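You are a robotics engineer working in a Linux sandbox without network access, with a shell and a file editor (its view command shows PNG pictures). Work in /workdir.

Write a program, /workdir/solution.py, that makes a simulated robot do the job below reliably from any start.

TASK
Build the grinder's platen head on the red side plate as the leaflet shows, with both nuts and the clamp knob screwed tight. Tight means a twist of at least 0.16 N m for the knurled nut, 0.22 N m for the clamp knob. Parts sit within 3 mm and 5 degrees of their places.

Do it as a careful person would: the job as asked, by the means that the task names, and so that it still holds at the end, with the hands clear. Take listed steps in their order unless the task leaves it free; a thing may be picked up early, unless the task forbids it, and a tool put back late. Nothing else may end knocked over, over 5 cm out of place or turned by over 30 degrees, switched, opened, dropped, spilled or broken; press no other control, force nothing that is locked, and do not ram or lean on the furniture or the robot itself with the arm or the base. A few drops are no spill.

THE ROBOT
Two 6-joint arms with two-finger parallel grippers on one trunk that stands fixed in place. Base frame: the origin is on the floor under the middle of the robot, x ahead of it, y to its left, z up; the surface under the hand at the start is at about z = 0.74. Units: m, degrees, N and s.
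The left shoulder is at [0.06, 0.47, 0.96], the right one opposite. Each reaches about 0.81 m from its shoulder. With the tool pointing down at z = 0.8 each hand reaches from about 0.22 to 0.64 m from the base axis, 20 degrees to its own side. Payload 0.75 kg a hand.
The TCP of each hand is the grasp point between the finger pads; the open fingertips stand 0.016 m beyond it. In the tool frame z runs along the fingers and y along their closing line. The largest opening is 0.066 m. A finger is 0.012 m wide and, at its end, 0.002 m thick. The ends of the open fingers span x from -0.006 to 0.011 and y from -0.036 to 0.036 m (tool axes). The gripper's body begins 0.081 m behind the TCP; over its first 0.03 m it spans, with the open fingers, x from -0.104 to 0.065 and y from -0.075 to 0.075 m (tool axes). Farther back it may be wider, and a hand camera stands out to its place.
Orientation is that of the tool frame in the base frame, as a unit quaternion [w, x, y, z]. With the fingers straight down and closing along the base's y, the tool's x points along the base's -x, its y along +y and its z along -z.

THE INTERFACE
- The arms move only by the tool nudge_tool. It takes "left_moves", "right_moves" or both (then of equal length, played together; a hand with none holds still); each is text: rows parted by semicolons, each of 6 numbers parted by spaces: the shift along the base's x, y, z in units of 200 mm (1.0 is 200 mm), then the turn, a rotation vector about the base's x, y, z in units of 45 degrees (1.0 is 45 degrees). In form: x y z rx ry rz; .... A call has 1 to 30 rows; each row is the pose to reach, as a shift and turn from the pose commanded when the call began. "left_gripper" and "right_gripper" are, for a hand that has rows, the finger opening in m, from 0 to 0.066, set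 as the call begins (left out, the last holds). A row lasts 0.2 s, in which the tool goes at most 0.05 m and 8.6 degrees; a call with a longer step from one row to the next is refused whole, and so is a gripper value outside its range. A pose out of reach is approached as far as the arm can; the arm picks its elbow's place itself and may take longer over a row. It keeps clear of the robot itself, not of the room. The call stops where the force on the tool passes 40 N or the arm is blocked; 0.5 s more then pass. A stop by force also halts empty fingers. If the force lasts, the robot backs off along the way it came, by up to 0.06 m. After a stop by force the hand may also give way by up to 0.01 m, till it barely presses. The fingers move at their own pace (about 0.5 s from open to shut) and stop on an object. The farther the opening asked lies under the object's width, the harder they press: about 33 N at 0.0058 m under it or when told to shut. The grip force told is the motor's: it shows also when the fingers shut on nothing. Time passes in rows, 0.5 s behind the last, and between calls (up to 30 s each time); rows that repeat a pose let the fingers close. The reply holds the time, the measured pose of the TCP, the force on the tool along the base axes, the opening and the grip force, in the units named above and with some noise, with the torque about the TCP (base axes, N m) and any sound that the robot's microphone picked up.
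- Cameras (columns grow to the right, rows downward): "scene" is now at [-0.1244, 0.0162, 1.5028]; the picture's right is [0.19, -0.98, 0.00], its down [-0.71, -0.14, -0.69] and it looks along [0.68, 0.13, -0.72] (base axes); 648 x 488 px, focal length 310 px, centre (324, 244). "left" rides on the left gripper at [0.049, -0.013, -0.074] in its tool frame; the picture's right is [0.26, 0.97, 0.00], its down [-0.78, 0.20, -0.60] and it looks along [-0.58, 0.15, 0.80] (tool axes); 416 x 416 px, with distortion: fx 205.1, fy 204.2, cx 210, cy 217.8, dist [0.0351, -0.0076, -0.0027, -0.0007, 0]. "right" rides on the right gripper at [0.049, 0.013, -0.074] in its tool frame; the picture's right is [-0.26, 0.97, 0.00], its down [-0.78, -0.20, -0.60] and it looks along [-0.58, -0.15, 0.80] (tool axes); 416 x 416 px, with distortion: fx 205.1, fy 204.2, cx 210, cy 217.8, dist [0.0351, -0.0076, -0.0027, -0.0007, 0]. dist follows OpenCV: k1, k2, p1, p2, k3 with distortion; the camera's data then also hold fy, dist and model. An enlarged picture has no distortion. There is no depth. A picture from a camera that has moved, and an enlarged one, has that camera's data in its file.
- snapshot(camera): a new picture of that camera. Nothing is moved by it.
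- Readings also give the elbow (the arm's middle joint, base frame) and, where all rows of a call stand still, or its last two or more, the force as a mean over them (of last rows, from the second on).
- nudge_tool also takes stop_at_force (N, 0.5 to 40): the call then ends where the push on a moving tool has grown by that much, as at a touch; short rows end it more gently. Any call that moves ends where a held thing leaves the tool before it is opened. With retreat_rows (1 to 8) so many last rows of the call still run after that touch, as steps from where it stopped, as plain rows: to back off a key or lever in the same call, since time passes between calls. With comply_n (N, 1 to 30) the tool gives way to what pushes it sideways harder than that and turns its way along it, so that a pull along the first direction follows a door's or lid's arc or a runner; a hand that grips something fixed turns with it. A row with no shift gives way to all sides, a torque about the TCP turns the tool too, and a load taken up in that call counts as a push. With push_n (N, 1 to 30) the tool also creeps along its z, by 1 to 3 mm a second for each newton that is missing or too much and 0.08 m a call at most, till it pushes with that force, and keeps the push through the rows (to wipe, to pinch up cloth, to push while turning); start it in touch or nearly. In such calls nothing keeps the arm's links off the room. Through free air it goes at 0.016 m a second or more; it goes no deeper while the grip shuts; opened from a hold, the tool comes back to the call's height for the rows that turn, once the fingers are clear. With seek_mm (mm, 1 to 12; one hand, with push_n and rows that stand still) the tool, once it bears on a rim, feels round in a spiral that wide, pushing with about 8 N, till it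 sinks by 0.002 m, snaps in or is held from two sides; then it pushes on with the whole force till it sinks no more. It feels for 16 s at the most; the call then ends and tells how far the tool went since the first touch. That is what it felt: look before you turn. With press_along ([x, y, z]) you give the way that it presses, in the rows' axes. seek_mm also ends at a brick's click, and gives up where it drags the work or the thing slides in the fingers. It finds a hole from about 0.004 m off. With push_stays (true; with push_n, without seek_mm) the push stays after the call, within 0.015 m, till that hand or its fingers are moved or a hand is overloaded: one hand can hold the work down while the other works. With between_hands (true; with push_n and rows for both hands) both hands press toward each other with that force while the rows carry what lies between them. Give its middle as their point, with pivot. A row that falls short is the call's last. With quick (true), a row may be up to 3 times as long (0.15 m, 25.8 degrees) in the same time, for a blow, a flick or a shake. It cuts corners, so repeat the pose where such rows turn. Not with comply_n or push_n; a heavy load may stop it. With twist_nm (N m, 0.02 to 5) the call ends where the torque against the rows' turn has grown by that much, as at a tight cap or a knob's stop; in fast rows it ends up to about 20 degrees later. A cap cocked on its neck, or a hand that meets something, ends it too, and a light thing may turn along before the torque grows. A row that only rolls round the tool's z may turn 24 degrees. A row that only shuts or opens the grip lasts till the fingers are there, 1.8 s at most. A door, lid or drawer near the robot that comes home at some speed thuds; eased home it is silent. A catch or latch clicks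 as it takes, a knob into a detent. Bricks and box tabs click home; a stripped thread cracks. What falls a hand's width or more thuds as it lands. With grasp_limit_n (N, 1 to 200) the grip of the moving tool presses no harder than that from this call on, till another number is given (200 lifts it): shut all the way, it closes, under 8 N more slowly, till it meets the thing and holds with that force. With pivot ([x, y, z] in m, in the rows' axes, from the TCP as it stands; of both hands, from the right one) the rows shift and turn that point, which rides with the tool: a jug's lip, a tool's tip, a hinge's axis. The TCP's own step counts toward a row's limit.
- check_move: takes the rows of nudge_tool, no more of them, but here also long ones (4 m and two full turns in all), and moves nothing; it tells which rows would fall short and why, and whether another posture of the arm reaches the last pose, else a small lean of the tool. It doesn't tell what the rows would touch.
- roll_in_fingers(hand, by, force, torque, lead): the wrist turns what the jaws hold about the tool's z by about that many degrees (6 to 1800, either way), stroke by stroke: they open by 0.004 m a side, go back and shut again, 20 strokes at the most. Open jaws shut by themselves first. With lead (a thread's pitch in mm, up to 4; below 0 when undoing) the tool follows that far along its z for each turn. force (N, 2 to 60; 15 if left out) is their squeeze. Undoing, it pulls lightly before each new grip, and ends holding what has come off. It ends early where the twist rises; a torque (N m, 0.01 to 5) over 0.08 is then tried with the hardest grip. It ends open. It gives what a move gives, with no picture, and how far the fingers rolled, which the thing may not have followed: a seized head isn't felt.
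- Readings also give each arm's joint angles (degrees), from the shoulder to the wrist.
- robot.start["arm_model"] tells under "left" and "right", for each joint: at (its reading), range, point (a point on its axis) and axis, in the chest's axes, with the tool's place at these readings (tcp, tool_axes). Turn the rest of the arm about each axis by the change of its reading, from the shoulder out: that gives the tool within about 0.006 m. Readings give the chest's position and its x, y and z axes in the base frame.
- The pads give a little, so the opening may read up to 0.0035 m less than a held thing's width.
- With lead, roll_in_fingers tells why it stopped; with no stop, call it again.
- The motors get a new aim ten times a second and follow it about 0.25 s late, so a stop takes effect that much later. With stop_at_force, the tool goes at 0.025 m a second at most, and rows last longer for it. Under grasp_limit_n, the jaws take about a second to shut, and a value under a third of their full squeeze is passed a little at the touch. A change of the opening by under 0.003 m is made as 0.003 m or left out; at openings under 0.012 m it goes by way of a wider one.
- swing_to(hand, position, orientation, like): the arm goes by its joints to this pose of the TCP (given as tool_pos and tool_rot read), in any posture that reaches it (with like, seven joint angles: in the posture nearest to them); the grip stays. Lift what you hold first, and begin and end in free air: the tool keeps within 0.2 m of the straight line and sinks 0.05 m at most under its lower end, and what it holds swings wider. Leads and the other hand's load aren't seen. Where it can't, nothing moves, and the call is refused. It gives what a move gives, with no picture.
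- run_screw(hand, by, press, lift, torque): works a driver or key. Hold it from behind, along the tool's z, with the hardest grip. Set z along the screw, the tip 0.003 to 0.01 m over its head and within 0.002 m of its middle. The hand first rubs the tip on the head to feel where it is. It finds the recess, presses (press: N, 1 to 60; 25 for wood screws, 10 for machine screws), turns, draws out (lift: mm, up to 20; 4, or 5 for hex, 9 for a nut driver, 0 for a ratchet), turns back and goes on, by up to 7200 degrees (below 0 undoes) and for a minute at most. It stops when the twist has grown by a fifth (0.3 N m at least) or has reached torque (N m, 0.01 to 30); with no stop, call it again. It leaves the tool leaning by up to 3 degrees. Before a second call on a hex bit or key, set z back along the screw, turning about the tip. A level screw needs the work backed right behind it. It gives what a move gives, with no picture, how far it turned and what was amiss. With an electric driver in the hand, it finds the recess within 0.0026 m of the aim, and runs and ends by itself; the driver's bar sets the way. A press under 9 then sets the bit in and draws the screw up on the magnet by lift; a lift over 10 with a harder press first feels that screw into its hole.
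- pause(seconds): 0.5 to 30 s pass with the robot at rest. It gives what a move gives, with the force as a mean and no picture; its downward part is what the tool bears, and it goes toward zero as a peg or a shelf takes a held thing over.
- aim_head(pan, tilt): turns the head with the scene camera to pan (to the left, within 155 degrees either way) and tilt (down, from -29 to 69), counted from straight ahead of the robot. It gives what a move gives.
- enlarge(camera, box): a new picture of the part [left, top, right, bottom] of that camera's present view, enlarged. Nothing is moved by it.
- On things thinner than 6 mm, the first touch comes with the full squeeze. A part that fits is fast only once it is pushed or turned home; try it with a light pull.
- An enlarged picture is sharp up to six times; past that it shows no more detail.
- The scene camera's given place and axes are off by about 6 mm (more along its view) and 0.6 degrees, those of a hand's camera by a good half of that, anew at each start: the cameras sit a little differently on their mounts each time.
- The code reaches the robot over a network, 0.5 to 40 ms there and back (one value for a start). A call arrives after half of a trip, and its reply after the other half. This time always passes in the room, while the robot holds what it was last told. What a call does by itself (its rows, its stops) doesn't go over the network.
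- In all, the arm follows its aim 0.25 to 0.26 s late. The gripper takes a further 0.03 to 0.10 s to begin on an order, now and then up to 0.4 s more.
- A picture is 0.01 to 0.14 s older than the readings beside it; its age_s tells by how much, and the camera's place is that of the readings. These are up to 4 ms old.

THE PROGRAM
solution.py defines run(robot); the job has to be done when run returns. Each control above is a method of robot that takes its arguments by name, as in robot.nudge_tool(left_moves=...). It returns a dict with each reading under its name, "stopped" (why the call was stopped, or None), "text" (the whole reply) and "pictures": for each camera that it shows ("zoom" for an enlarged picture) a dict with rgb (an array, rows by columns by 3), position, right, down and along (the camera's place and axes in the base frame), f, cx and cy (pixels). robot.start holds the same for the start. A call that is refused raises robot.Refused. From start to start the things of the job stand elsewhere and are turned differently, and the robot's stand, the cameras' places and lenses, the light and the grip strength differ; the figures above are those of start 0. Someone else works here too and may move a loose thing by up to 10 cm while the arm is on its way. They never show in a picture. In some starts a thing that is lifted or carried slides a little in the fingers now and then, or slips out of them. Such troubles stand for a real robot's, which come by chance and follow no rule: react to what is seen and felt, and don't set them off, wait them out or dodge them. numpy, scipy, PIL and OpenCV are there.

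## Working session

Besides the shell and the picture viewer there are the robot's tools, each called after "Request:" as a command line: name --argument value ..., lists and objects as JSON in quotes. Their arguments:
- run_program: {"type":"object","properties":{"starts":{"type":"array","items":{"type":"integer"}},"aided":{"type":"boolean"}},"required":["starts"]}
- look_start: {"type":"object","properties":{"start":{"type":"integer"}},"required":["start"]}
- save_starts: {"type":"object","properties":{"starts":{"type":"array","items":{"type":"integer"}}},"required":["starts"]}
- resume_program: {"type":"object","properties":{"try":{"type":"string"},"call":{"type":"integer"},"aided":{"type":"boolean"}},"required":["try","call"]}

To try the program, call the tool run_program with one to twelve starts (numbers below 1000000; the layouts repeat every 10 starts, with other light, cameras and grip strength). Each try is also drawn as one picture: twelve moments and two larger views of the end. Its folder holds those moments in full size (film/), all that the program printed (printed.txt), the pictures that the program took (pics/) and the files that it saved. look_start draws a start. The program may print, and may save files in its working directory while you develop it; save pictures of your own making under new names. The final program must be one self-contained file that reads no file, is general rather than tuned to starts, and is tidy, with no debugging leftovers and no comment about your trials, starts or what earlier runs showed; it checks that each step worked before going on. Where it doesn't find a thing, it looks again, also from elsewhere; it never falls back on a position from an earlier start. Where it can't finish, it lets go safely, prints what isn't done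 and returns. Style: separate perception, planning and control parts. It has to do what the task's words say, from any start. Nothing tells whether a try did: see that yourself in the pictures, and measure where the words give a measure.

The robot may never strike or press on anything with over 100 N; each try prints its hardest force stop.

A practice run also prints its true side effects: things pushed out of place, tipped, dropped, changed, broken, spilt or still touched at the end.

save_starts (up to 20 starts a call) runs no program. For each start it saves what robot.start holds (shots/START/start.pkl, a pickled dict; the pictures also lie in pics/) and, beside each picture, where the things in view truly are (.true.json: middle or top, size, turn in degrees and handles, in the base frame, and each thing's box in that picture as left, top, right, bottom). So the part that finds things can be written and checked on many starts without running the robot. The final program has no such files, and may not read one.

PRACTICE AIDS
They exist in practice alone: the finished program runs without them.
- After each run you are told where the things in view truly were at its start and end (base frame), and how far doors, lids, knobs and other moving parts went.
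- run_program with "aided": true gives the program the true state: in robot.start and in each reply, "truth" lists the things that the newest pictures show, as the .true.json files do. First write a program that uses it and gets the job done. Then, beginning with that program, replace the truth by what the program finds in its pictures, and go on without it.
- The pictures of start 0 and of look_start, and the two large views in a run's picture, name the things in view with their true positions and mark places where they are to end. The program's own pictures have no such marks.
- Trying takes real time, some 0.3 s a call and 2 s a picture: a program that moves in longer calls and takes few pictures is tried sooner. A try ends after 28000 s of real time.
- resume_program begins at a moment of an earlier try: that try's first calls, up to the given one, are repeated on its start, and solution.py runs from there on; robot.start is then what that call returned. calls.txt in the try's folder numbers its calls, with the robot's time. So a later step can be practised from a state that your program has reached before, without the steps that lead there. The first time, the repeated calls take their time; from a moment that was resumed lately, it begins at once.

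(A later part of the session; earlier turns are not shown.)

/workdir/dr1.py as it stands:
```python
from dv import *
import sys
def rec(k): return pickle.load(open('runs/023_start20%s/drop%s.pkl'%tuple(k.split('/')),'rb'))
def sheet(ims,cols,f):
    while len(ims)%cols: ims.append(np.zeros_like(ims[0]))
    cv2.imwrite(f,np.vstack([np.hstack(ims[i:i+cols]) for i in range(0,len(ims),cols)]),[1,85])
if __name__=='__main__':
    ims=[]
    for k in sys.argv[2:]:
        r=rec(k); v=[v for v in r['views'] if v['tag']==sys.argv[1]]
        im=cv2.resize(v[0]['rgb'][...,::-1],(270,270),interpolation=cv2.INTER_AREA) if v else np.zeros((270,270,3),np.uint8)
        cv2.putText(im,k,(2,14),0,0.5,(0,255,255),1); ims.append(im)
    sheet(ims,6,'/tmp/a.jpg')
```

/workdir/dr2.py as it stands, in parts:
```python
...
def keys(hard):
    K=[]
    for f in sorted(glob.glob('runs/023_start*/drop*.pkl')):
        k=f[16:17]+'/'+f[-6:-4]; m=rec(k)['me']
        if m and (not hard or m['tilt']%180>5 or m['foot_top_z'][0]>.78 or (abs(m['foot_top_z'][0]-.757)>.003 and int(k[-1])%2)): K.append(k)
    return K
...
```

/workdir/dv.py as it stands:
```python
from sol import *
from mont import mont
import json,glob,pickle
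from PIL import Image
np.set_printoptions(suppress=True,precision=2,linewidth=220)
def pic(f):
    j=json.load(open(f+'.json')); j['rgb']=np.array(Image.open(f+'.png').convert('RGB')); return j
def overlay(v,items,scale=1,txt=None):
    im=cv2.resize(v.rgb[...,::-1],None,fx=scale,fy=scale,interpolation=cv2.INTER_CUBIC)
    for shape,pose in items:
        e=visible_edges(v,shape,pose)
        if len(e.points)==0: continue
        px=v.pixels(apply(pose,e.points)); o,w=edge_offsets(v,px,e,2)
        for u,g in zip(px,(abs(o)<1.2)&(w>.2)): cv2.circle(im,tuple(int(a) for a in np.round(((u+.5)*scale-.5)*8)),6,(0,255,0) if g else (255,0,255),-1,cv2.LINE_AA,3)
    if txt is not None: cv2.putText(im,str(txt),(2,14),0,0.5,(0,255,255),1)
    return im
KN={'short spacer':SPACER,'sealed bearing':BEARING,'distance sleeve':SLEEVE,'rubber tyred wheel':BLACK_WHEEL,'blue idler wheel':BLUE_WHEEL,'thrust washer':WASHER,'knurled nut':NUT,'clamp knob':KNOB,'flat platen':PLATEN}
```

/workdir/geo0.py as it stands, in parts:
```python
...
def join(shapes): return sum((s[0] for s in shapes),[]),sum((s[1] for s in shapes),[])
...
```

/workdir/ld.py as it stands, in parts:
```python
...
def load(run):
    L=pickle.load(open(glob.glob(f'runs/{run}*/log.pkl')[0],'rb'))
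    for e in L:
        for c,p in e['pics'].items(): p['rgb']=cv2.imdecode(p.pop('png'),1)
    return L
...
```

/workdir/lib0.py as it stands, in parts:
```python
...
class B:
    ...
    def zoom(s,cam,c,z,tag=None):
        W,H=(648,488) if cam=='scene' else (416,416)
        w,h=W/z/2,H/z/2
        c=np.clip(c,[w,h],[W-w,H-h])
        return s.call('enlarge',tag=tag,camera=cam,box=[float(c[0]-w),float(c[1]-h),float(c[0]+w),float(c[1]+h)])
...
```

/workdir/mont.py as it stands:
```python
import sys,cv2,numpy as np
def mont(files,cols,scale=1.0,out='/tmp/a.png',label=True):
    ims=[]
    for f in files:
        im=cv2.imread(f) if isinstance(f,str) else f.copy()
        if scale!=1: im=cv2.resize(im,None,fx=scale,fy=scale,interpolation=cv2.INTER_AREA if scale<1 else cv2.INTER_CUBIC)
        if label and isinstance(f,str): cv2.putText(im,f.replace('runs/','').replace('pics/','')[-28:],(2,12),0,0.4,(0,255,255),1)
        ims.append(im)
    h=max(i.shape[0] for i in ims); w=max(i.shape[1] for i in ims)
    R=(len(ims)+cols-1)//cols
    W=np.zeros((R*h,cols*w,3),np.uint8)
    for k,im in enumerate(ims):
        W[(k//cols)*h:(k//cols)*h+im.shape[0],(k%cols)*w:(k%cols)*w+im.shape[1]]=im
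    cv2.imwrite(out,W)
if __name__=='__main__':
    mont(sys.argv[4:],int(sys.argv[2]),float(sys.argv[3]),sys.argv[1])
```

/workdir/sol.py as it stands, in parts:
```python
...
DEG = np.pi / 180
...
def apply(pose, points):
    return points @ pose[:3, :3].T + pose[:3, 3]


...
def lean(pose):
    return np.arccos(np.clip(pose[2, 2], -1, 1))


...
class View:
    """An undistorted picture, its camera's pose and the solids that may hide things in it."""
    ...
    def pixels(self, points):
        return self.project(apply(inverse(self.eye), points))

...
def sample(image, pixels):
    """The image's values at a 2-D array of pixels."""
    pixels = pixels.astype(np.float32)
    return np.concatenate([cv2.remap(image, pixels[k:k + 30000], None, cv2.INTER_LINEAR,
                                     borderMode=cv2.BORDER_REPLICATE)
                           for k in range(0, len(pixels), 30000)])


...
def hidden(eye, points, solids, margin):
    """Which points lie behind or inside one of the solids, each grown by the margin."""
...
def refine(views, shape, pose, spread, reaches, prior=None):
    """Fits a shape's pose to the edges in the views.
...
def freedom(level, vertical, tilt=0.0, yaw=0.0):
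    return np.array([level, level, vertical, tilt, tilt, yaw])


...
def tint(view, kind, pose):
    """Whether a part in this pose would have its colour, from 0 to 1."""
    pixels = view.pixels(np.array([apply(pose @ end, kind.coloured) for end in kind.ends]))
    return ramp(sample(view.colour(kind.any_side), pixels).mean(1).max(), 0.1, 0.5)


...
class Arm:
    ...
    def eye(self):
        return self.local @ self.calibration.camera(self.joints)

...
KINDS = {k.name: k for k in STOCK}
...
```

```bash
cd /workdir && grep -B2 -h "TROUBLE.*not where" runs/024_start30[02346789]/log.txt runs/024_start30[15]/log.txt | grep -E "look" | cut -c1-120 | head -40; python3 mont.py /tmp/a.jpg 5 0.7 runs/024_start300/v0203_part.jpg runs/024_start300/v0504_part.jpg runs/024_start302/v0467_part.jpg runs/024_start303/v0447_part.jpg runs/024_start303/v0657_part.jpg runs/024_start305/v0203_part.jpg runs/024_start307/v0412_part.jpg runs/024_start307/v0434_part.jpg runs/024_start309/v0433_part.jpg runs/024_start301/v0530_part.jpg runs/024_start301/v0212_part.jpg runs/024_start301/v0472_part.jpg runs/024_start305/v0342_part.jpg runs/024_start309/v1018_part.jpg runs/024_start300/v0273_part.jpg
```

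```text
203  look sleeve 0.49 tint 0.98 [-0.4 -0.3  2.7] [-0.0 -0.0  0.0]
504  look washer 0.18 tint 0.19 [ 3.7 -3.8 -0.7] [-0.0 -0.0 -0.0]
467  look washer 0.44 tint 0.47 [-1.8 -0.6  2.0] [ 0.0  0.0 -0.0]
447  look nut 0.37 tint 0.40 [ 0.8 -0.4 -0.2] [ 0.0  0.0 -0.0]
655  look nut 0.89 tint 1.00 [-1.1 -0.2  0.3] [0.0 0.0 0.0]
657  look nut 0.45 tint 0.49 [-0.0  0.2 -0.3] [ 0.0 -0.0 -0.0]
260  look blue wheel 0.00 tint 0.06 [-5.3 11.6  0.1] [0.0 0.0 0.0]
410  look nut 0.92 tint 1.00 [ 0.0 -0.3 -0.3] [ 0.0  0.0 -0.0]
412  look nut 0.05 tint 0.00 [-0.1 -0.2  0.4] [ 0.0  0.0 -0.0]
432  look nut 0.92 tint 1.00 [ 0.4 -0.3 -0.4] [0.0 0.0 0.0]
434  look nut 0.05 tint 0.00 [-0.2  0.1 -0.1] [ 0.0 -0.0 -0.0]
455  look nut 0.94 tint 1.00 [ 0.0 -0.5  0.1] [ 0.0 -0.0 -0.0]
458  look nut 0.32 tint 0.33 [ 0.3  0.0 -0.0] [ 0.0 -0.0  0.0]
481  look nut 0.13 tint 0.12 [ 0.6 -0.2 -0.3] [ 0.0  0.0 -0.0]
269  look blue wheel 0.00 tint 0.00 [-3.0 -2.0  0.0] [0.0 0.0 0.0]
431  look nut 0.86 tint 0.92 [-0.5  1.3 -0.7] [ 0.0  0.0 -0.0]
433  look nut 0.17 tint 0.15 [ 0.6 -0.3  0.0] [ 0.0 -0.0  0.0]
502  look nut 0.91 tint 1.00 [ 0.2  0.4 -0.6] [ 0.0  0.0 -0.0]
506  look nut 0.12 tint 0.15 [-0.1 -0.3  0.2] [ 0.0 -0.0  0.0]
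1018  look platen 0.28 tint 1.00 [1.2 1.4 1.2] [ 0.0 -0.0  0.3]
1043  look platen 0.35 tint 1.00 [-2.3 -7.3 -2.6] [-0.0 -0.0 -6.7]
1063  look platen 0.28 tint 1.00 [3.7 3.4 1.9] [ 0.0 -0.0  2.7]
1116  look platen 0.26 tint 1.00 [-12.6 -10.9  -0.7] [-0.0 -0.0  8.9]
1136  look platen 0.29 tint 1.00 [-6.3  3.9  0.6] [0.0 0.0 0.1]
1179  look platen 0.10 tint 1.00 [12.2 11.8  0.2] [ -0.0   0.0 -11.2]
1204  look platen 0.29 tint 1.00 [-5.5  8.8 -0.3] [-0.0 -0.0 -0.0]
530  look washer 0.00 tint 1.00 [1.0 0.0 0.0] [0.0 0.0 0.0]
651  look washer 0.00 tint 1.00 [-1.0 -1.0  0.0] [0.0 0.0 0.0]
683  look washer 0.00 tint 0.57 [-1.0  1.0  0.0] [0.0 0.0 0.0]
718  look washer 0.00 tint 1.00 [1.0 0.0 0.0] [0.0 0.0 0.0]
746  look washer 0.00 tint 1.00 [0.0 0.0 0.0] [0.0 0.0 0.0]
201  look sleeve 0.57 tint 1.00 [-0.6 -0.8  0.9] [ 0.0 -0.0  0.0]
203  look sleeve 0.43 tint 1.00 [-0.1 -0.1  0.5] [ 0.0 -0.0 -0.0]
348  look black wheel 0.53 tint 1.00 [ 2.8 -2.6 -0.3] [0.0 0.0 0.0]
356  look black wheel 0.54 tint 1.00 [ 3.6 -3.5 -2.0] [ 0.0  0.0 -0.0]
363  look black wheel 0.56 tint 1.00 [ 3.6 -3.1 -1.0] [0.0 0.0 0.0]
365  look black wheel 0.46 tint 1.00 [-0.4 -0.0  0.0] [ 0.0  0.0 -0.0]
375  look black wheel 0.55 tint 1.00 [ 3.0 -3.1 -0.6] [0.0 0.0 0.0]
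379  look black wheel 0.43 tint 1.00 [ 0.2  0.9 -0.1] [0.0 0.0 0.0]
386  look black wheel 0.60 tint 1.00 [ 3.5 -3.1  0.4] [ 0.0  0.0 -0.0]
```

View /tmp/a.jpg

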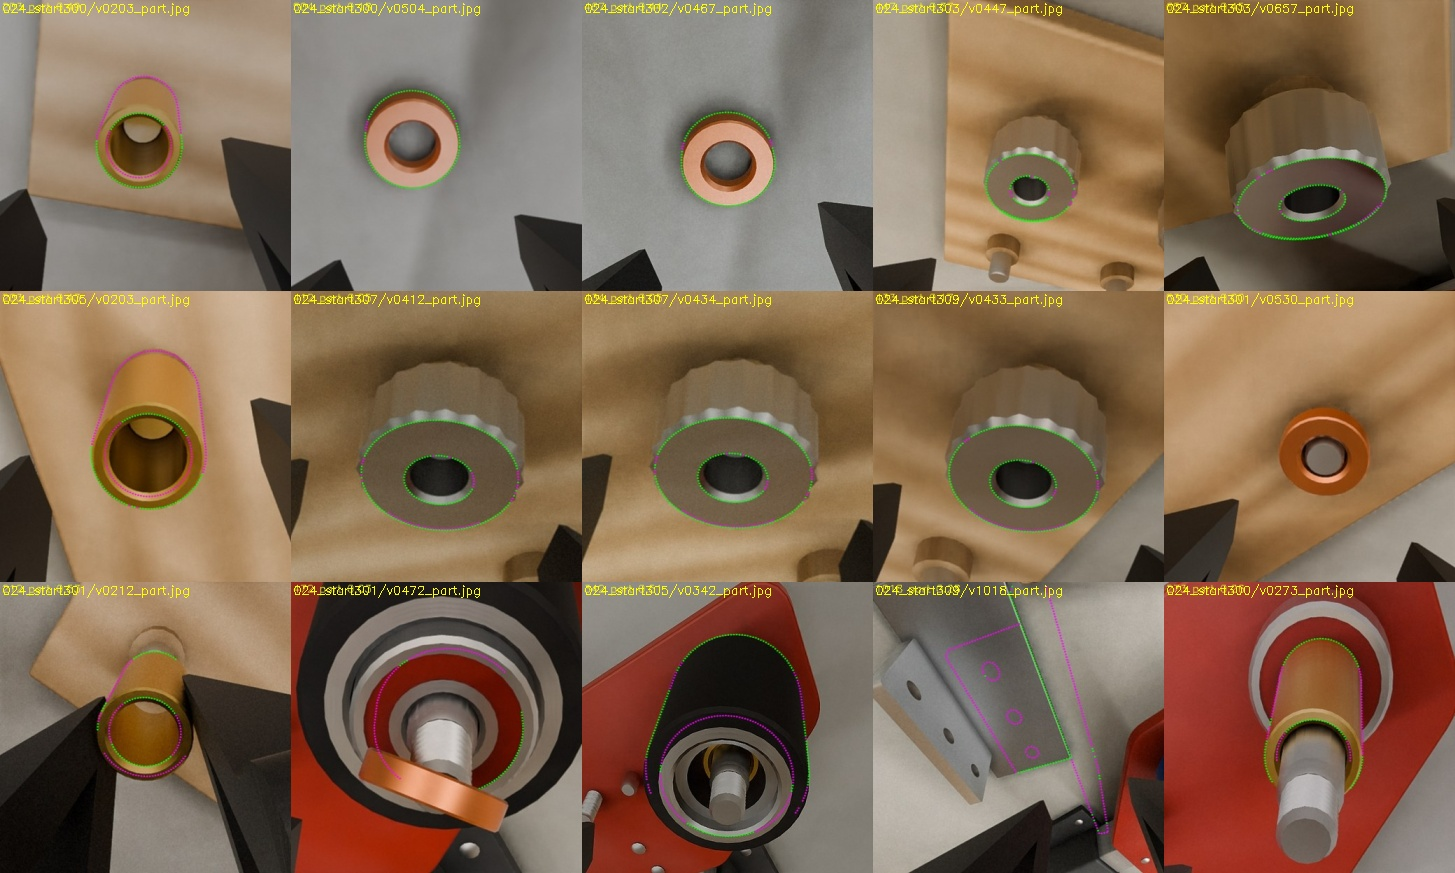

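```bash
cd /workdir && p(){ echo "== $1"; awk -v a=$2 -v b=$3 '$1>=a && $1<=b' runs/024_start$1/log.txt | cut -c1-190; }; p 309 925 965; for s in 0 2 3 4 6 7 8; do grep -A9 -m1 "CARRY platen" runs/024_start30$s/log.txt | grep -E "CARRY|gripped|look platen|truth" | cut -c1-150 | sed -n '1p;4,6p'; done; grep -A12 -m1 "CARRY platen" runs/021_start9/log.txt | cut -c1-150
```

```text
== 309
928  look nut 0.91 tint 1.00 [-0.1 -0.1 -0.2] [-0.1 -0.2 -0.0]
928    truth [ 0.1 -0.0  0.5] tilt 0 mine 0.00 at [0.49, 0.01, 0.877]
928 CARRY platen right cost 21.36 tilt 20.00 28.68 from [ 654.2 -101.2  739.7] 0.00 to [320.0   0.0 740.0] 0.00 0.00 stroke 0.00
930  look platen 0.85 tint 1.00 [0.5 0.9 0.3] [-0.0 -0.0 -0.3]
933  look platen 0.90 tint 1.00 [-0.3 -0.6 -0.3] [-0.0 -0.0  0.2]
942  at grasp [-0.5 -0.4 -0.8]
943  gripped 5.80 33.30 [-0.7  0.7 -0.5]
945  look platen 0.81 tint 0.94 [-0.7  1.8 -0.7] [0.4 0.3 0.3]
945    truth [ 0.5 -0.5 -0.3] tilt 20 mine 20.70 at [0.645, -0.093, 0.808]
946 STOPPED stopped in row 5 (right hand): the held thing left the tool; the commanded pose is now the measured one
946 TROUBLE the right hand was stopped: stopped in row 5 (right hand): the held thing left the tool; the commanded pose is now the measured one
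961  hint 0.81 [581.5 -75.8 745.6] 0.00
963   close [(0.45, [550, -2, 793], 0), (0.4, [585, 1, 769], 0), (0.4, [476, -80, 830], 0)]
965   second [(0.34, [576, 10, 768], 0)]
965    truth [  -8.1 -101.7    0.5] tilt 90 mine 0.00 at [0.579, -0.066, 0.769]
965  hint 0.59 [525.7 -67.8 740.0] 0.00
946 CARRY platen right cost 14.82 tilt 20.00 21.14 from [ 662.7 -172.6  739.7] 0.00 to [504.5   3.2 796.0] 0.00 -0.24 stroke 0.00
959  gripped 5.80 24.80 [ 1.3  1.1 -0.0]
961  look platen 0.90 tint 1.00 [ 1.3 -0.2  0.4] [ 0.1 -0.4 -0.1]
961    truth [ 0.8  1.1 -2.2] tilt 7 mine 7.15 at [0.654, -0.173, 0.8]
896 CARRY platen right cost 17.83 tilt 20.00 20.00 from [ 628.6 -198.2  739.9] 0.00 to [503.4  -0.6 796.0] 0.00 0.65 stroke 0.00
903  gripped 5.90 26.30 [0.9 0.5 2.1]
905  look platen 0.94 tint 1.00 [ 1.5 -0.0  1.0] [-0.3 -0.7  0.1]
905    truth [-0.9 -1.3  0.8] tilt 0 mine 0.54 at [0.617, -0.199, 0.796]
900 CARRY platen right cost 5.19 tilt 20.00 21.14 from [ 625.2 -136.0  739.8] 0.00 to [310.0   0.0 740.0] 0.00 0.00 stroke 0.00
910  gripped 5.70 27.80 [-0.5  1.1 -2.4]
912  look platen 0.93 tint 1.00 [-1.4  0.4 -0.0] [ 0.1  0.6 -0.1]
912    truth [ 0.9 -0.3  1.1] tilt 6 mine 6.50 at [0.628, -0.129, 0.803]
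776 CARRY platen right cost 20.28 tilt 20.00 28.68 from [ 691.0 -153.9  739.7] 0.00 to [320.0  30.0 740.0] 0.00 0.00 stroke 0.00
788  gripped 5.90 32.50 [-0.2  1.5  1.8]
790  look platen 0.62 tint 0.83 [0.8 1.9 0.3] [ 0.9 -0.6  0.5]
790    truth [-2.7 -2.1  0.4] tilt 21 mine 21.11 at [0.681, -0.15, 0.807]
812 CARRY platen right cost 10.93 tilt 20.00 24.25 from [622.6 -81.3 740.0] 0.00 to [320.0  40.0 740.0] 0.00 0.00 stroke 0.00
821  gripped 5.80 32.60 [-0.3  0.7 -1.7]
823  look platen 0.83 tint 1.00 [-0.6 -0.0  0.2] [-0.1 -0.2 -0.2]
823    truth [ 0.6  0.1 -0.0] tilt 14 mine 14.32 at [0.614, -0.08, 0.807]
913 CARRY platen right cost 20.57 tilt 20.00 28.68 from [639.8 -82.8 739.7] 0.00 to [320.0  20.0 740.0] 0.00 0.00 stroke 0.00
920  gripped 5.80 33.20 [-0.6  2.0  0.4]
922  look platen 0.71 tint 0.90 [-0.3  2.4 -0.6] [0.6 0.0 0.9]
922    truth [-0.6  0.1 -0.3] tilt 21 mine 20.79 at [0.639, -0.075, 0.806]
823 CARRY platen right cost 7.86 tilt 30.00 30.73 from [646.9 -76.3 739.9] 0.00 to [330.0  30.0 740.0] 0.00 0.00 stroke 0.00
835  gripped 5.80 33.00 [0.7 1.0 0.4]
837  look platen 0.84 tint 1.00 [0.9 0.5 0.0] [ 0.1 -0.3  0.2]
837    truth [-1.0  0.4 -0.7] tilt 7 mine 7.43 at [0.63, -0.077, 0.802]
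794 CARRY platen right cost 7.12 tilt 30.00 30.73 from [642.6 -97.8 739.9] -23.18 to [310.0   0.0 740.0] 0.00 stroke 0.00
797  look platen 0.89 301 [0.5 0.1 0.5] [-0.0 -0.0 -0.3]
803  look platen 0.95 348 [-0.5 -0.0 -0.5] [ 0.0 -0.0  0.2]
806  at grasp [ 0.1  0.2 -0.9]
807  gripped 5.80 33.00 [-0.1  1.1 -0.2]
808 STOPPED stopped in row 7 (right hand): the held thing left the tool; the commanded pose is now the measured one
808 TROUBLE the right hand was stopped: stopped in row 7 (right hand): the held thing left the tool; the commanded pose is now the measured one
819 found [('clamp knob', 0.94, [596, 279])]
820 TROUBLE no platen was found
826 found [('clamp knob', 0.93, [596, 279])]
827 TROUBLE no platen was found
833 found [('clamp knob', 0.98, [596, 279])]
834 TROUBLE no platen was found
```

```bash
cd /workdir && ls runs/024_start309/v09[3-6]* ; python3 mont.py /tmp/a.jpg 4 0.8 $(ls runs/024_start309/v09[3-6]* | head -8)
```

```text
runs/024_start309/v0930_part.jpg
runs/024_start309/v0933_part.jpg
runs/024_start309/v0945_part.jpg
runs/024_start309/v0963_close.jpg
runs/024_start309/v0965_second.jpg
runs/024_start309/v0967_close.jpg
```

View /tmp/a.jpg

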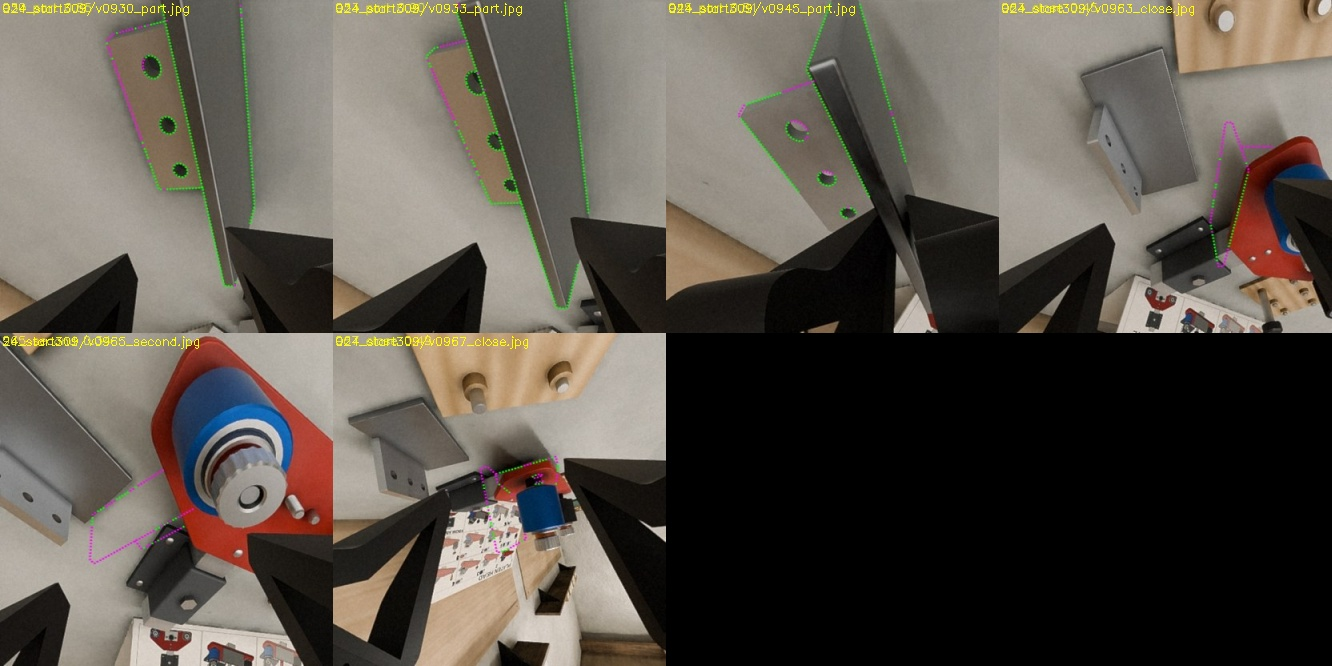

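```bash
cd /workdir && cat > t1.py <<'E'
from dr1 import *
ims=[]
for f in sorted(glob.glob('runs/023_start*/drop*.pkl')):
    k=f[16:17]+'/'+f[-6:-4]; r=rec(k)
    if r['kind']=='platen':
        m=r['me']; print(k,'cut',r['cut'],'at',(r['at'][:3,3]*1000).round(),'lean %.0f'%(lean(r['at'])/DEG),'->',m and (m['centre'],m['tilt'],m['yaw']))
        v=[v for v in r['views'] if v['tag']=='wide150'] or r['views'][:1]
        im=cv2.resize(v[0]['rgb'][...,::-1],(300,300),interpolation=cv2.INTER_AREA); cv2.putText(im,k,(2,14),0,0.5,(0,255,255),1); ims.append(im)
sheet(ims,5,'/tmp/a.jpg')
E
python3 t1.py; grep -h -B1 STOPPED runs/021_start*/log.txt runs/024_start*/log.txt | grep -v "^--" | cut -c1-120 | head -50
```

```text
1/13 cut 9 at [ 672. -157.  891.] lean 13 -> ([0.576, -0.164, 0.774], 80, -103.0)
2/08 cut 12 at [ 599. -143.  896.] lean 1 -> ([0.595, -0.149, 0.772], 0, -87.0)
3/13 cut 5 at [ 640. -142.  839.] lean 6 -> ([0.705, -0.148, 0.745], 133, -105.0)
4/13 cut 10 at [ 695. -157.  904.] lean 7 -> ([0.765, -0.186, 0.745], 133, -112.0)
5/13 cut 25 at [515.   3. 892.] lean 0 -> ([0.233, -0.029, 0.769], 90, -53.0)
6/05 cut 23 at [299.  19. 898.] lean 0 -> ([0.297, 0.026, 0.772], 0, -90.0)
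7/01 cut 23 at [318.  -1. 902.] lean 0 -> ([0.304, -0.005, 0.772], 0, -89.0)
8/12 cut 2 at [645. -79. 799.] lean 7 -> ([0.651, -0.086, 0.772], 0, -99.0)
9/12 cut 24 at [317.  19. 880.] lean 0 -> ([0.314, 0.008, 0.772], 0, -90.0)
179    truth [-3.4  8.6  0.6] tilt 0 mine 0.23 at [0.287, 0.007, 0.782]
180 STOPPED stopped in row 19 (left hand): the held thing left the tool; the commanded pose is now the measured one
294  gripped 30.80 22.00 [ 0.3 -0.1  0.9]
295 STOPPED stopped in row 7 (left hand): the held thing left the tool; the commanded pose is now the measured one
280    truth [7.7 1.4 1.0] tilt 0 mine 0.37 at [0.341, -0.331, 0.79]
281 STOPPED stopped in row 5 (right hand): the held thing left the tool; the commanded pose is now the measured one
807  gripped 5.80 33.00 [-0.1  1.1 -0.2]
808 STOPPED stopped in row 7 (right hand): the held thing left the tool; the commanded pose is now the measured one
855    truth [10.1  0.0  0.3] tilt 7 mine 6.74 at [0.644, -0.093, 0.801]
856 STOPPED stopped in row 15 (right hand): the force on the tool passed its limit at 40 N (the readings are from after 
921  gripped 32.80 33.00 [-0.4 -0.1  1.2]
922 STOPPED stopped in row 6 (left hand): the held thing left the tool; the commanded pose is now the measured one
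150  gripped 30.70 24.20 [ 0.2 -0.0 -0.4]
151 STOPPED stopped in row 5 (right hand): the held thing left the tool; the commanded pose is now the measured one
564    truth [ 1.0 -1.6  1.5] tilt 0 mine 0.18 at [0.394, -0.112, 0.786]
565 STOPPED stopped in row 7 (left hand): the held thing left the tool; the commanded pose is now the measured one
870    truth [-1.4 -0.6 -1.6] tilt 1 mine 0.68 at [0.566, 0.289, 0.817]
871 STOPPED stopped in row 7 (left hand): the held thing left the tool; the commanded pose is now the measured one
461  gripped 28.80 32.80 [-0.5  0.3 -0.3]
462 STOPPED stopped in row 6 (left hand): the held thing left the tool; the commanded pose is now the measured one
945    truth [ 0.5 -0.5 -0.3] tilt 20 mine 20.70 at [0.645, -0.093, 0.808]
946 STOPPED stopped in row 5 (right hand): the held thing left the tool; the commanded pose is now the measured one
```

View /tmp/a.jpg

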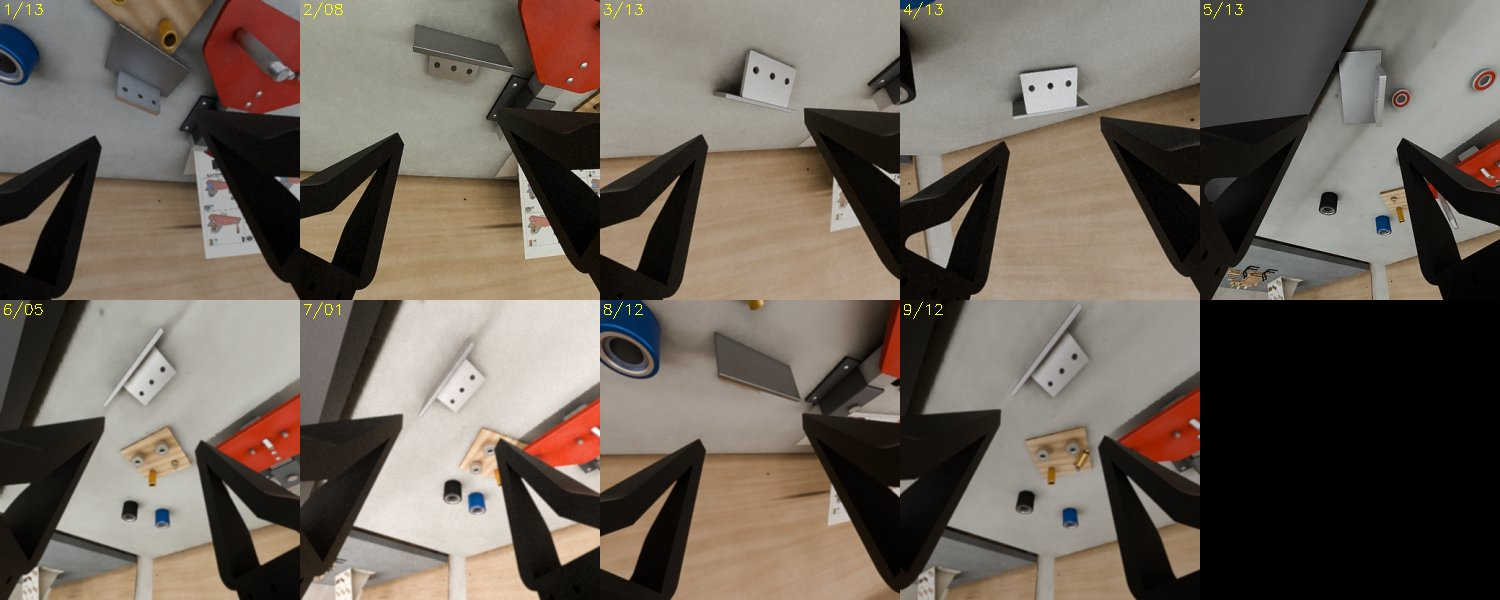

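```bash
cd /workdir && cat > an9.py <<'E'
import re,glob,sys,numpy as np
np.set_printoptions(suppress=True,precision=1,linewidth=200)
def vec(s): return np.array([float(x) for x in re.findall(r'-?\d+\.\d+|-?\d+',s)])
R={}
for f in sorted(glob.glob('runs/%s_start*/log.txt'%sys.argv[1])):
    cur=None
    for l in open(f):
        if 'CARRY' in l:
            m=re.match(r'\d+ CARRY (.*) (left|right) cost',l); kind,side=m.groups(); to=vec(l.split(' to ')[1].split(']')[0])
            a=np.arctan2(to[1]-(470 if side=='left' else -470),to[0]-60); rot=np.array([[np.cos(a),np.sin(a),0],[-np.sin(a),np.cos(a),0],[0,0,1]]); cur=None
        elif 'at entry' in l:
            cur=dict(f=f[14:17],call=l.split()[0],entry=rot@vec(l.split('[')[1]),low=[]); R.setdefault(kind,[]).append(cur)
        elif ' lower ' in l and cur is not None: cur['low'].append(rot@vec(l.split('[')[1].split(']')[0]))
for k,L in R.items():
    E=np.array([c['entry'] for c in L]); F=np.array([c['low'][0] for c in L]); Z=np.array([c['low'][-1] for c in L])
    print('%-12s n%2d'%(k,len(L)),'entry',E.mean(0),E.std(0),'first',F.mean(0),F.std(0),'last',Z.mean(0),Z.std(0))
    print('     worst first',[(c['f'],c['call'],c['low'][0].round(1).tolist()) for c in sorted(L,key=lambda c:-np.hypot(*c['low'][0][:2]))[:3]])
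E
python3 an9.py 024
```

```text
spacer       n20 entry [ 0.1  0.1 -0.2] [0.4 0.4 1. ] first [ 0.5  0.1 -0.2] [0.6 0.3 1.2] last [0.4 0.2 2. ] [0.5 0.4 1.7]
     worst first [('306', '92', [1.5, 0.8, 1.2]), ('300', '119', [1.1, -0.1, 0.5]), ('309', '69', [1.1, 0.1, -0.1])]
bearing      n44 entry [ 0.1  0.1 -0.1] [0.5 0.5 1. ] first [0.7 0.1 0.9] [1.  0.5 2.4] last [0.6 0.1 3.1] [0.9 0.4 2. ]
     worst first [('309', '125', [3.7, 0.4, 7.2]), ('306', '325', [3.4, 0.5, 8.2]), ('306', '312', [1.9, 0.8, 7.2])]
sleeve       n21 entry [ 0.2 -0.1 -0.2] [0.5 0.4 0.9] first [ 0.4 -0.1 -0.4] [0.7 0.5 1.7] last [0.7 0.  2.3] [0.8 0.5 2.5]
     worst first [('301', '296', [1.7, -1.0, -0.1]), ('304', '172', [1.6, 0.3, 0.8]), ('300', '253', [1.2, -0.5, 0.2])]
black wheel  n10 entry [-0.1  0.  -0.6] [0.5 0.3 1. ] first [ 0.6  0.2 -0.5] [0.7 0.3 1.3] last [1.1 0.2 3.1] [1.5 0.3 2.1]
     worst first [('301', '339', [1.5, 0.5, 0.5]), ('305', '330', [1.1, 0.6, 1.7]), ('302', '300', [1.2, -0.3, -1.0])]
blue wheel   n 9 entry [ 0.  -0.3  0.1] [0.6 0.5 1.1] first [-0.2 -0.4 -2.2] [0.9 0.3 1.9] last [ 0.2 -0.1  1.1] [0.7 0.4 0.3]
     worst first [('301', '368', [-1.4, -0.5, -3.0]), ('302', '332', [-1.4, -0.2, -3.0]), ('308', '304', [0.9, -0.9, -0.2])]
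washer       n18 entry [ 0.2  0.1 -0. ] [0.5 0.3 0.7] first [ 0.7 -0.   0.7] [0.9 0.4 2.4] last [ 1.  -0.   3.3] [1.  0.3 2.5]
     worst first [('301', '464', [3.1, -0.5, 4.8]), ('306', '381', [2.4, 0.2, 6.7]), ('304', '387', [1.4, -0.4, 2.5])]
nut          n17 entry [-0.1 -0.  -0.2] [0.5 0.5 1.3] first [0.4 0.4 3.7] [0.8 0.6 0.5] last [0.4 0.4 3.7] [0.8 0.6 0.5]
     worst first [('300', '562', [2.8, 1.2, 5.4]), ('300', '575', [1.4, 0.8, 3.5]), ('307', '541', [1.2, 1.1, 4.1])]
platen       n 8 entry [-0.  -0.1  0.1] [0.7 0.6 1.6] first [0.2 0.  0.4] [1.4 0.3 2.7] last [0.9 0.1 3. ] [1.1 0.3 1.6]
     worst first [('302', '916', [3.5, 0.1, 6.9]), ('302', '924', [-1.5, -0.0, -1.4]), ('300', '966', [-0.6, -0.3, 0.4])]
clamp knob   n 7 entry [0.1 0.2 0.1] [0.4 0.5 1.1] first [-0.1 -0.3  3.6] [0.2 0.5 0.2] last [-0.1 -0.3  3.6] [0.2 0.5 0.2]
     worst first [('300', '994', [0.2, -1.3, 3.7]), ('302', '956', [-0.2, -0.8, 3.5]), ('306', '953', [-0.5, 0.3, 3.9])]
```

```bash
cd /workdir && cat >> an9.py <<'E'
if len(sys.argv)>2:
    for c in R[sys.argv[2]]:
        if len(c['low'])<=int(sys.argv[3]): print(c['f'],c['call'],' '.join(str(x.round(1).tolist()).replace(' ','') for x in c['low']))
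E
python3 an9.py 024 bearing 4 | tail -24; grep -h "sealed\|bearing" /dev/null; python3 mont.py /tmp/a.jpg 4 0.85 runs/024_start303/v0371_part.jpg runs/024_start303/v0377_part.jpg runs/024_start305/v0346_part.jpg $(ls runs/024_start303/v03[45]*fix* | head -1)
```

```text
301 398 [1.7,0.3,-0.9] [1.5,0.5,2.2] [1.0,0.6,3.4]
301 441 [-0.1,-0.4,1.8] [0.2,0.2,1.1] [0.7,0.2,4.3]
302 372 [0.9,0.2,0.3] [0.1,-0.0,0.5] [0.5,0.0,2.6]
302 418 [0.7,0.5,-0.3] [0.3,0.7,0.8] [0.2,0.8,2.9]
303 340 [0.3,-0.6,-0.7] [-0.1,-0.9,-1.2] [-0.2,-0.9,2.6]
303 365 [0.6,0.9,1.7] [0.9,0.9,2.2] [0.7,0.7,4.6]
303 396 [0.5,0.6,-0.4] [0.0,0.9,-0.1] [0.2,0.5,3.3]
304 148 [1.0,-0.7,2.1] [1.8,0.3,3.0] [1.3,0.0,5.9] [1.4,0.0,6.8]
304 322 [1.3,-0.3,0.2] [0.5,-0.2,2.3] [0.2,-0.1,2.6]
304 346 [1.1,-0.4,2.3] [1.6,-0.8,2.1] [1.6,-0.6,5.1]
306 141 [1.2,1.0,1.2] [1.5,0.4,3.5] [1.0,0.5,6.5]
306 289 [1.4,0.3,0.7] [0.3,0.1,0.6] [0.4,0.1,1.9]
306 312 [1.9,0.8,7.2]
306 319 [1.7,0.5,6.5]
306 325 [3.4,0.5,8.2]
306 334 [0.1,-0.1,-0.6] [0.8,-0.2,2.7] [0.6,-0.0,3.3]
307 322 [0.1,0.3,-0.3] [0.2,-0.2,2.8] [-0.2,-0.2,4.1]
307 351 [0.6,-0.3,0.2] [1.3,0.1,1.3] [1.7,-0.6,3.6]
308 337 [1.1,0.2,-0.5] [0.2,0.2,-1.2] [0.8,0.3,3.6]
308 366 [0.3,-0.7,-1.8] [1.1,-0.4,3.3] [0.8,0.1,1.9]
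309 125 [3.7,0.4,7.2]
309 322 [0.1,-0.7,-1.8] [0.9,-0.1,-1.1] [0.9,-0.3,3.3]
309 347 [-0.1,-0.3,3.7] [0.9,-0.4,3.3] [0.5,0.4,6.2]
309 376 [1.3,0.5,0.1] [0.6,0.5,-1.4] [0.9,0.4,0.6]
```

View /tmp/a.jpg

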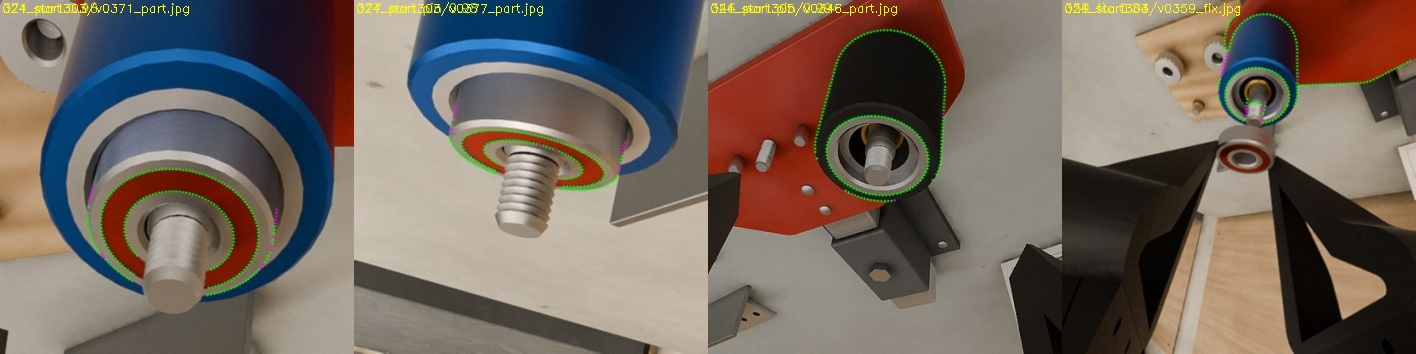

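```bash
cd /workdir && cat > an10.py <<'E'
import re,glob,sys,numpy as np
np.set_printoptions(suppress=True,precision=2,linewidth=200)
def vec(s): return np.array([float(x) for x in re.findall(r'-?\d+\.\d+|-?\d+',s)])
R={}
for f in sorted(glob.glob('runs/%s_start*/log.txt'%sys.argv[1])):
    want=False
    for l in open(f):
        if 'CARRY' in l:
            m=re.match(r'\d+ CARRY (.*) (left|right) cost \S+ tilt (\S+)',l); kind,side,tilt=m.groups(); to=vec(l.split(' to ')[1].split(']')[0])
            a=np.arctan2(to[1]-(470 if side=='left' else -470),to[0]-60); rot=np.array([[np.cos(a),np.sin(a),0],[-np.sin(a),np.cos(a),0],[0,0,1]])
            if side=='right': rot[1]*=-1
        elif 'at entry' in l: want=True
        elif 'truth' in l and want:
            want=False; e=rot@vec(l.split('[')[1].split(']')[0]); R.setdefault(kind,[]).append(e); R.setdefault('start'+f[14:17]+side,[]).append(e)
for k in sorted(R): E=np.array(R[k]); print('%-14s n%2d'%(k,len(E)),E.mean(0),E.std(0))
E
python3 an10.py 024
```

```text
bearing        n44 [0.12 0.08 0.35] [0.76 0.65 0.38]
black wheel    n10 [0.85 0.47 0.13] [0.44 0.53 0.76]
blue wheel     n 9 [0.14 0.24 0.32] [0.34 0.51 0.21]
clamp knob     n 7 [ 0.26  0.1  -0.21] [0.47 0.38 0.45]
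nut            n17 [0.12 0.1  0.19] [0.64 0.58 0.39]
platen         n 8 [ 0.4  -0.36 -0.09] [0.66 0.45 0.66]
sleeve         n21 [-0.16  0.    0.78] [0.78 0.4  1.26]
spacer         n20 [-0.01 -0.05  0.34] [0.52 0.5  0.37]
start300left   n10 [0.31 0.38 0.18] [0.57 0.46 0.45]
start300right  n 8 [0.97 0.37 0.23] [0.63 0.39 0.76]
start301left   n 6 [-0.14 -0.27  0.07] [0.45 0.43 0.41]
start301right  n 5 [-0.28  0.23  1.18] [0.82 0.45 1.6 ]
start302left   n 8 [0.71 0.77 0.25] [0.38 0.31 0.42]
start302right  n 9 [-0.28 -0.03  0.08] [0.51 0.66 0.39]
start303left   n14 [ 0.24 -0.17  0.11] [0.56 0.54 0.61]
start303right  n 3 [-0.1   0.04  0.2 ] [0.46 0.34 0.43]
start304left   n14 [0.18 0.   0.25] [1.   0.53 0.47]
start304right  n 2 [-0.29  0.06  0.5 ] [0.5  0.11 0.1 ]
start305left   n 4 [ 0.03 -0.14  1.1 ] [1.03 0.46 1.25]
start305right  n 3 [-0.3  -0.27  0.37] [0.34 0.27 0.31]
start306left   n18 [0.38 0.19 0.33] [0.5  0.64 0.53]
start306right  n 2 [-0.22  0.06  0.4 ] [0.34 0.23 0.3 ]
start307left   n13 [0.16 0.07 0.17] [0.81 0.3  0.9 ]
start307right  n 3 [-0.05 -0.    0.7 ] [0.36 0.61 0.08]
start308left   n14 [-0.07  0.02  0.1 ] [0.6  0.55 0.48]
start308right  n 2 [-0.26  0.16  0.  ] [0.13 0.45 0.1 ]
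start309left   n13 [-0.16 -0.23  0.39] [0.51 0.5  0.5 ]
start309right  n 3 [ 0.12 -0.06  0.43] [0.05 0.42 0.05]
washer         n18 [0.14 0.09 0.01] [0.75 0.4  0.5 ]
```

```bash
cd /workdir && ls runs/024_start305/pics | head -12; ls runs/024_start305/pics | wc -l; sed -n 1,8p runs/024_start305/calls.txt | cut -c1-120; du -sh runs; df -h /workdir | tail -1
```

```text
000_left.json
000_left.png
000_right.json
000_right.png
000_scene.json
000_scene.png
005_zoom.json
005_zoom.png
006_zoom.json
006_zoom.png
007_zoom.json
007_zoom.png
276
1 2.2 s swing_to
2 4.4 s swing_to
3 5.4 s aim_head
4 5.4 s enlarge
5 5.5 s enlarge
6 5.8 s enlarge
7 5.8 s enlarge
8 5.9 s enlarge
2.8G	runs
/dev/vda        252G  4.3G   77G   6% /
```

```bash
cd /workdir && cat > ds.py <<'E'
# data set of close looks from a run: (start, call, kind, what, view, pose, logged score)
from dv import *
import re,os
def looks(run,kinds=None):
    for d in sorted(glob.glob('runs/%s_start*'%run)):
        LG=pickle.load(open(d+'/log.pkl','rb')); st=pickle.load(open(sorted(glob.glob(d+'/ck*.pkl'))[0],'rb'))
        lines={}; side=None; phase=None
        for l in open(d+'/log.txt'):
            m=re.match(r'(\d+) CARRY (.*) (left|right) cost',l)
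            if m: side=m.group(3); phase='pick'
            if 'gripped' in l: phase='hand'
            if ' lower ' in l or 'stroke ' in l and 'CARRY' not in l: phase='seat'
            if ' fix ' in l and phase=='seat' and False: pass
            m=re.match(r'(\d+)  look (.*) ([\d.]+) tint ([\d.]+)',l)
            if m: lines[int(m.group(1))]=(m.group(2),float(m.group(3)),float(m.group(4)),side,phase)
        for n in LG:
            if n['what']=='view' and n['tag'].startswith('part') and n['call'] in lines and 'pin' not in n['tag']:
                name,score,t,side,phase=lines[n['call']]
                if kinds and name not in kinds: continue
                p=pic('%s/pics/%03d_zoom'%(d,n['call']+1)) if os.path.exists('%s/pics/%03d_zoom.png'%(d,n['call']+1)) else None
                if p is None: continue
                v=View(p,st['arms'][side]['cam']['gains']); v.eye=n['eye']; v.screens=n['screens']
                assert abs(v.focal-n['focal'])<1e-3,(d,n['call'])
                yield d[-3:],n['call'],KINDS[name],phase,v,n['poses'][0],score
if __name__=='__main__':
    R={}
    for s,call,kind,phase,v,pose,score in looks('024'):
        fit=refine([v],kind.shape,pose,freedom(1e-5,1e-5),(2,))
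        if fit.quality<.4 or fit.count<15: continue
        px=v.pixels(apply(pose,kind.coloured)); c=sample(v.image,px[None])[0]
        vis=~hidden(v.eye[:3,3],apply(pose,kind.coloured),v.screens,0)
        c=np.median(c[vis] if vis.any() else c,0); top=c.max()+10
        R.setdefault(kind.name,[]).append((c.mean()/170,(c[0]-c[2])/top,(c[1]-c[2])/max(c[0]-c[2],1),fit.quality,float(tint(v,kind,pose)),int(s),call,phase))
    pickle.dump(R,open('/tmp/R.pkl','wb'))
    for k,L in R.items():
        A=np.array([x[:5] for x in L]); print(k,len(L))
        for q in (0,2,50,98,100): print('   ',q,np.percentile(A,q,axis=0))
        print('    low q',[(x[5],x[6],x[7],round(x[3],2)) for x in sorted(L,key=lambda x:x[3])[:6]])
E
python3 ds.py
```

```text
Traceback (most recent call last):
  File "/workdir/ds.py", line 27, in <module>
    for s,call,kind,phase,v,pose,score in looks('024'):
                                          ~~~~~^^^^^^^
  File "/workdir/ds.py", line 23, in looks
    assert abs(v.focal-n['focal'])<1e-3,(d,n['call'])
           ^^^^^^^^^^^^^^^^^^^^^^^^^^^^
AssertionError: ('runs/024_start300', 50)
```

```bash
cd /workdir && sed -n 44,56p runs/024_start300/calls.txt | cut -c1-60; ls runs/024_start300/pics | grep json | sed -n 28,40p | tr '\n' ' '; ls runs/024_start300/ | grep v00[45] | tr '\n' ' '; python3 - <<'E'
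import pickle,json
from dv import *
LG=pickle.load(open('runs/024_start300/log.pkl','rb'))
print([(n['call'],round(n['focal'],1)) for n in LG if n['what']=='view'][12:20])
print([(f[-13:-10],round(json.load(open(f))['f'],1)) for f in sorted(glob.glob('runs/024_start300/pics/0[4-6]*zoom.json'))])
E
```

```text
44 93.1 s nudge_tool
45 93.2 s enlarge
46 96.2 s nudge_tool
47 96.2 s enlarge
48 102.2 s nudge_tool
49 107.9 s nudge_tool
50 107.9 s enlarge
51 109.9 s nudge_tool
52 110.0 s enlarge
53 111.4 s nudge_tool
54 112.9 s nudge_tool
55 114.5 s nudge_tool
56 116.5 s nudge_tool
053_zoom.json 056_zoom.json 058_zoom.json 063_zoom.json 065_zoom.json 071_zoom.json 074_zoom.json 075_zoom.json 076_zoom.json 090_zoom.json 093_zoom.json 097_zoom.json 1008_zoom.json v0041_fix.jpg v0043_fix.jpg v0045_fix.jpg v0047_fix.jpg v0050_part.jpg v0052_part.jpg v0057_part.jpg [(43, 209.8), (45, 209.8), (47, 209.8), (50, 633.3), (52, 938.6), (57, 873.4), (60, 209.8), (61, 849.9)]
[('043', 493.4), ('045', 209.8), ('048', 209.8), ('051', 209.8), ('053', 209.8), ('056', 209.8), ('058', 209.8), ('063', 633.3), ('065', 938.6)]
```

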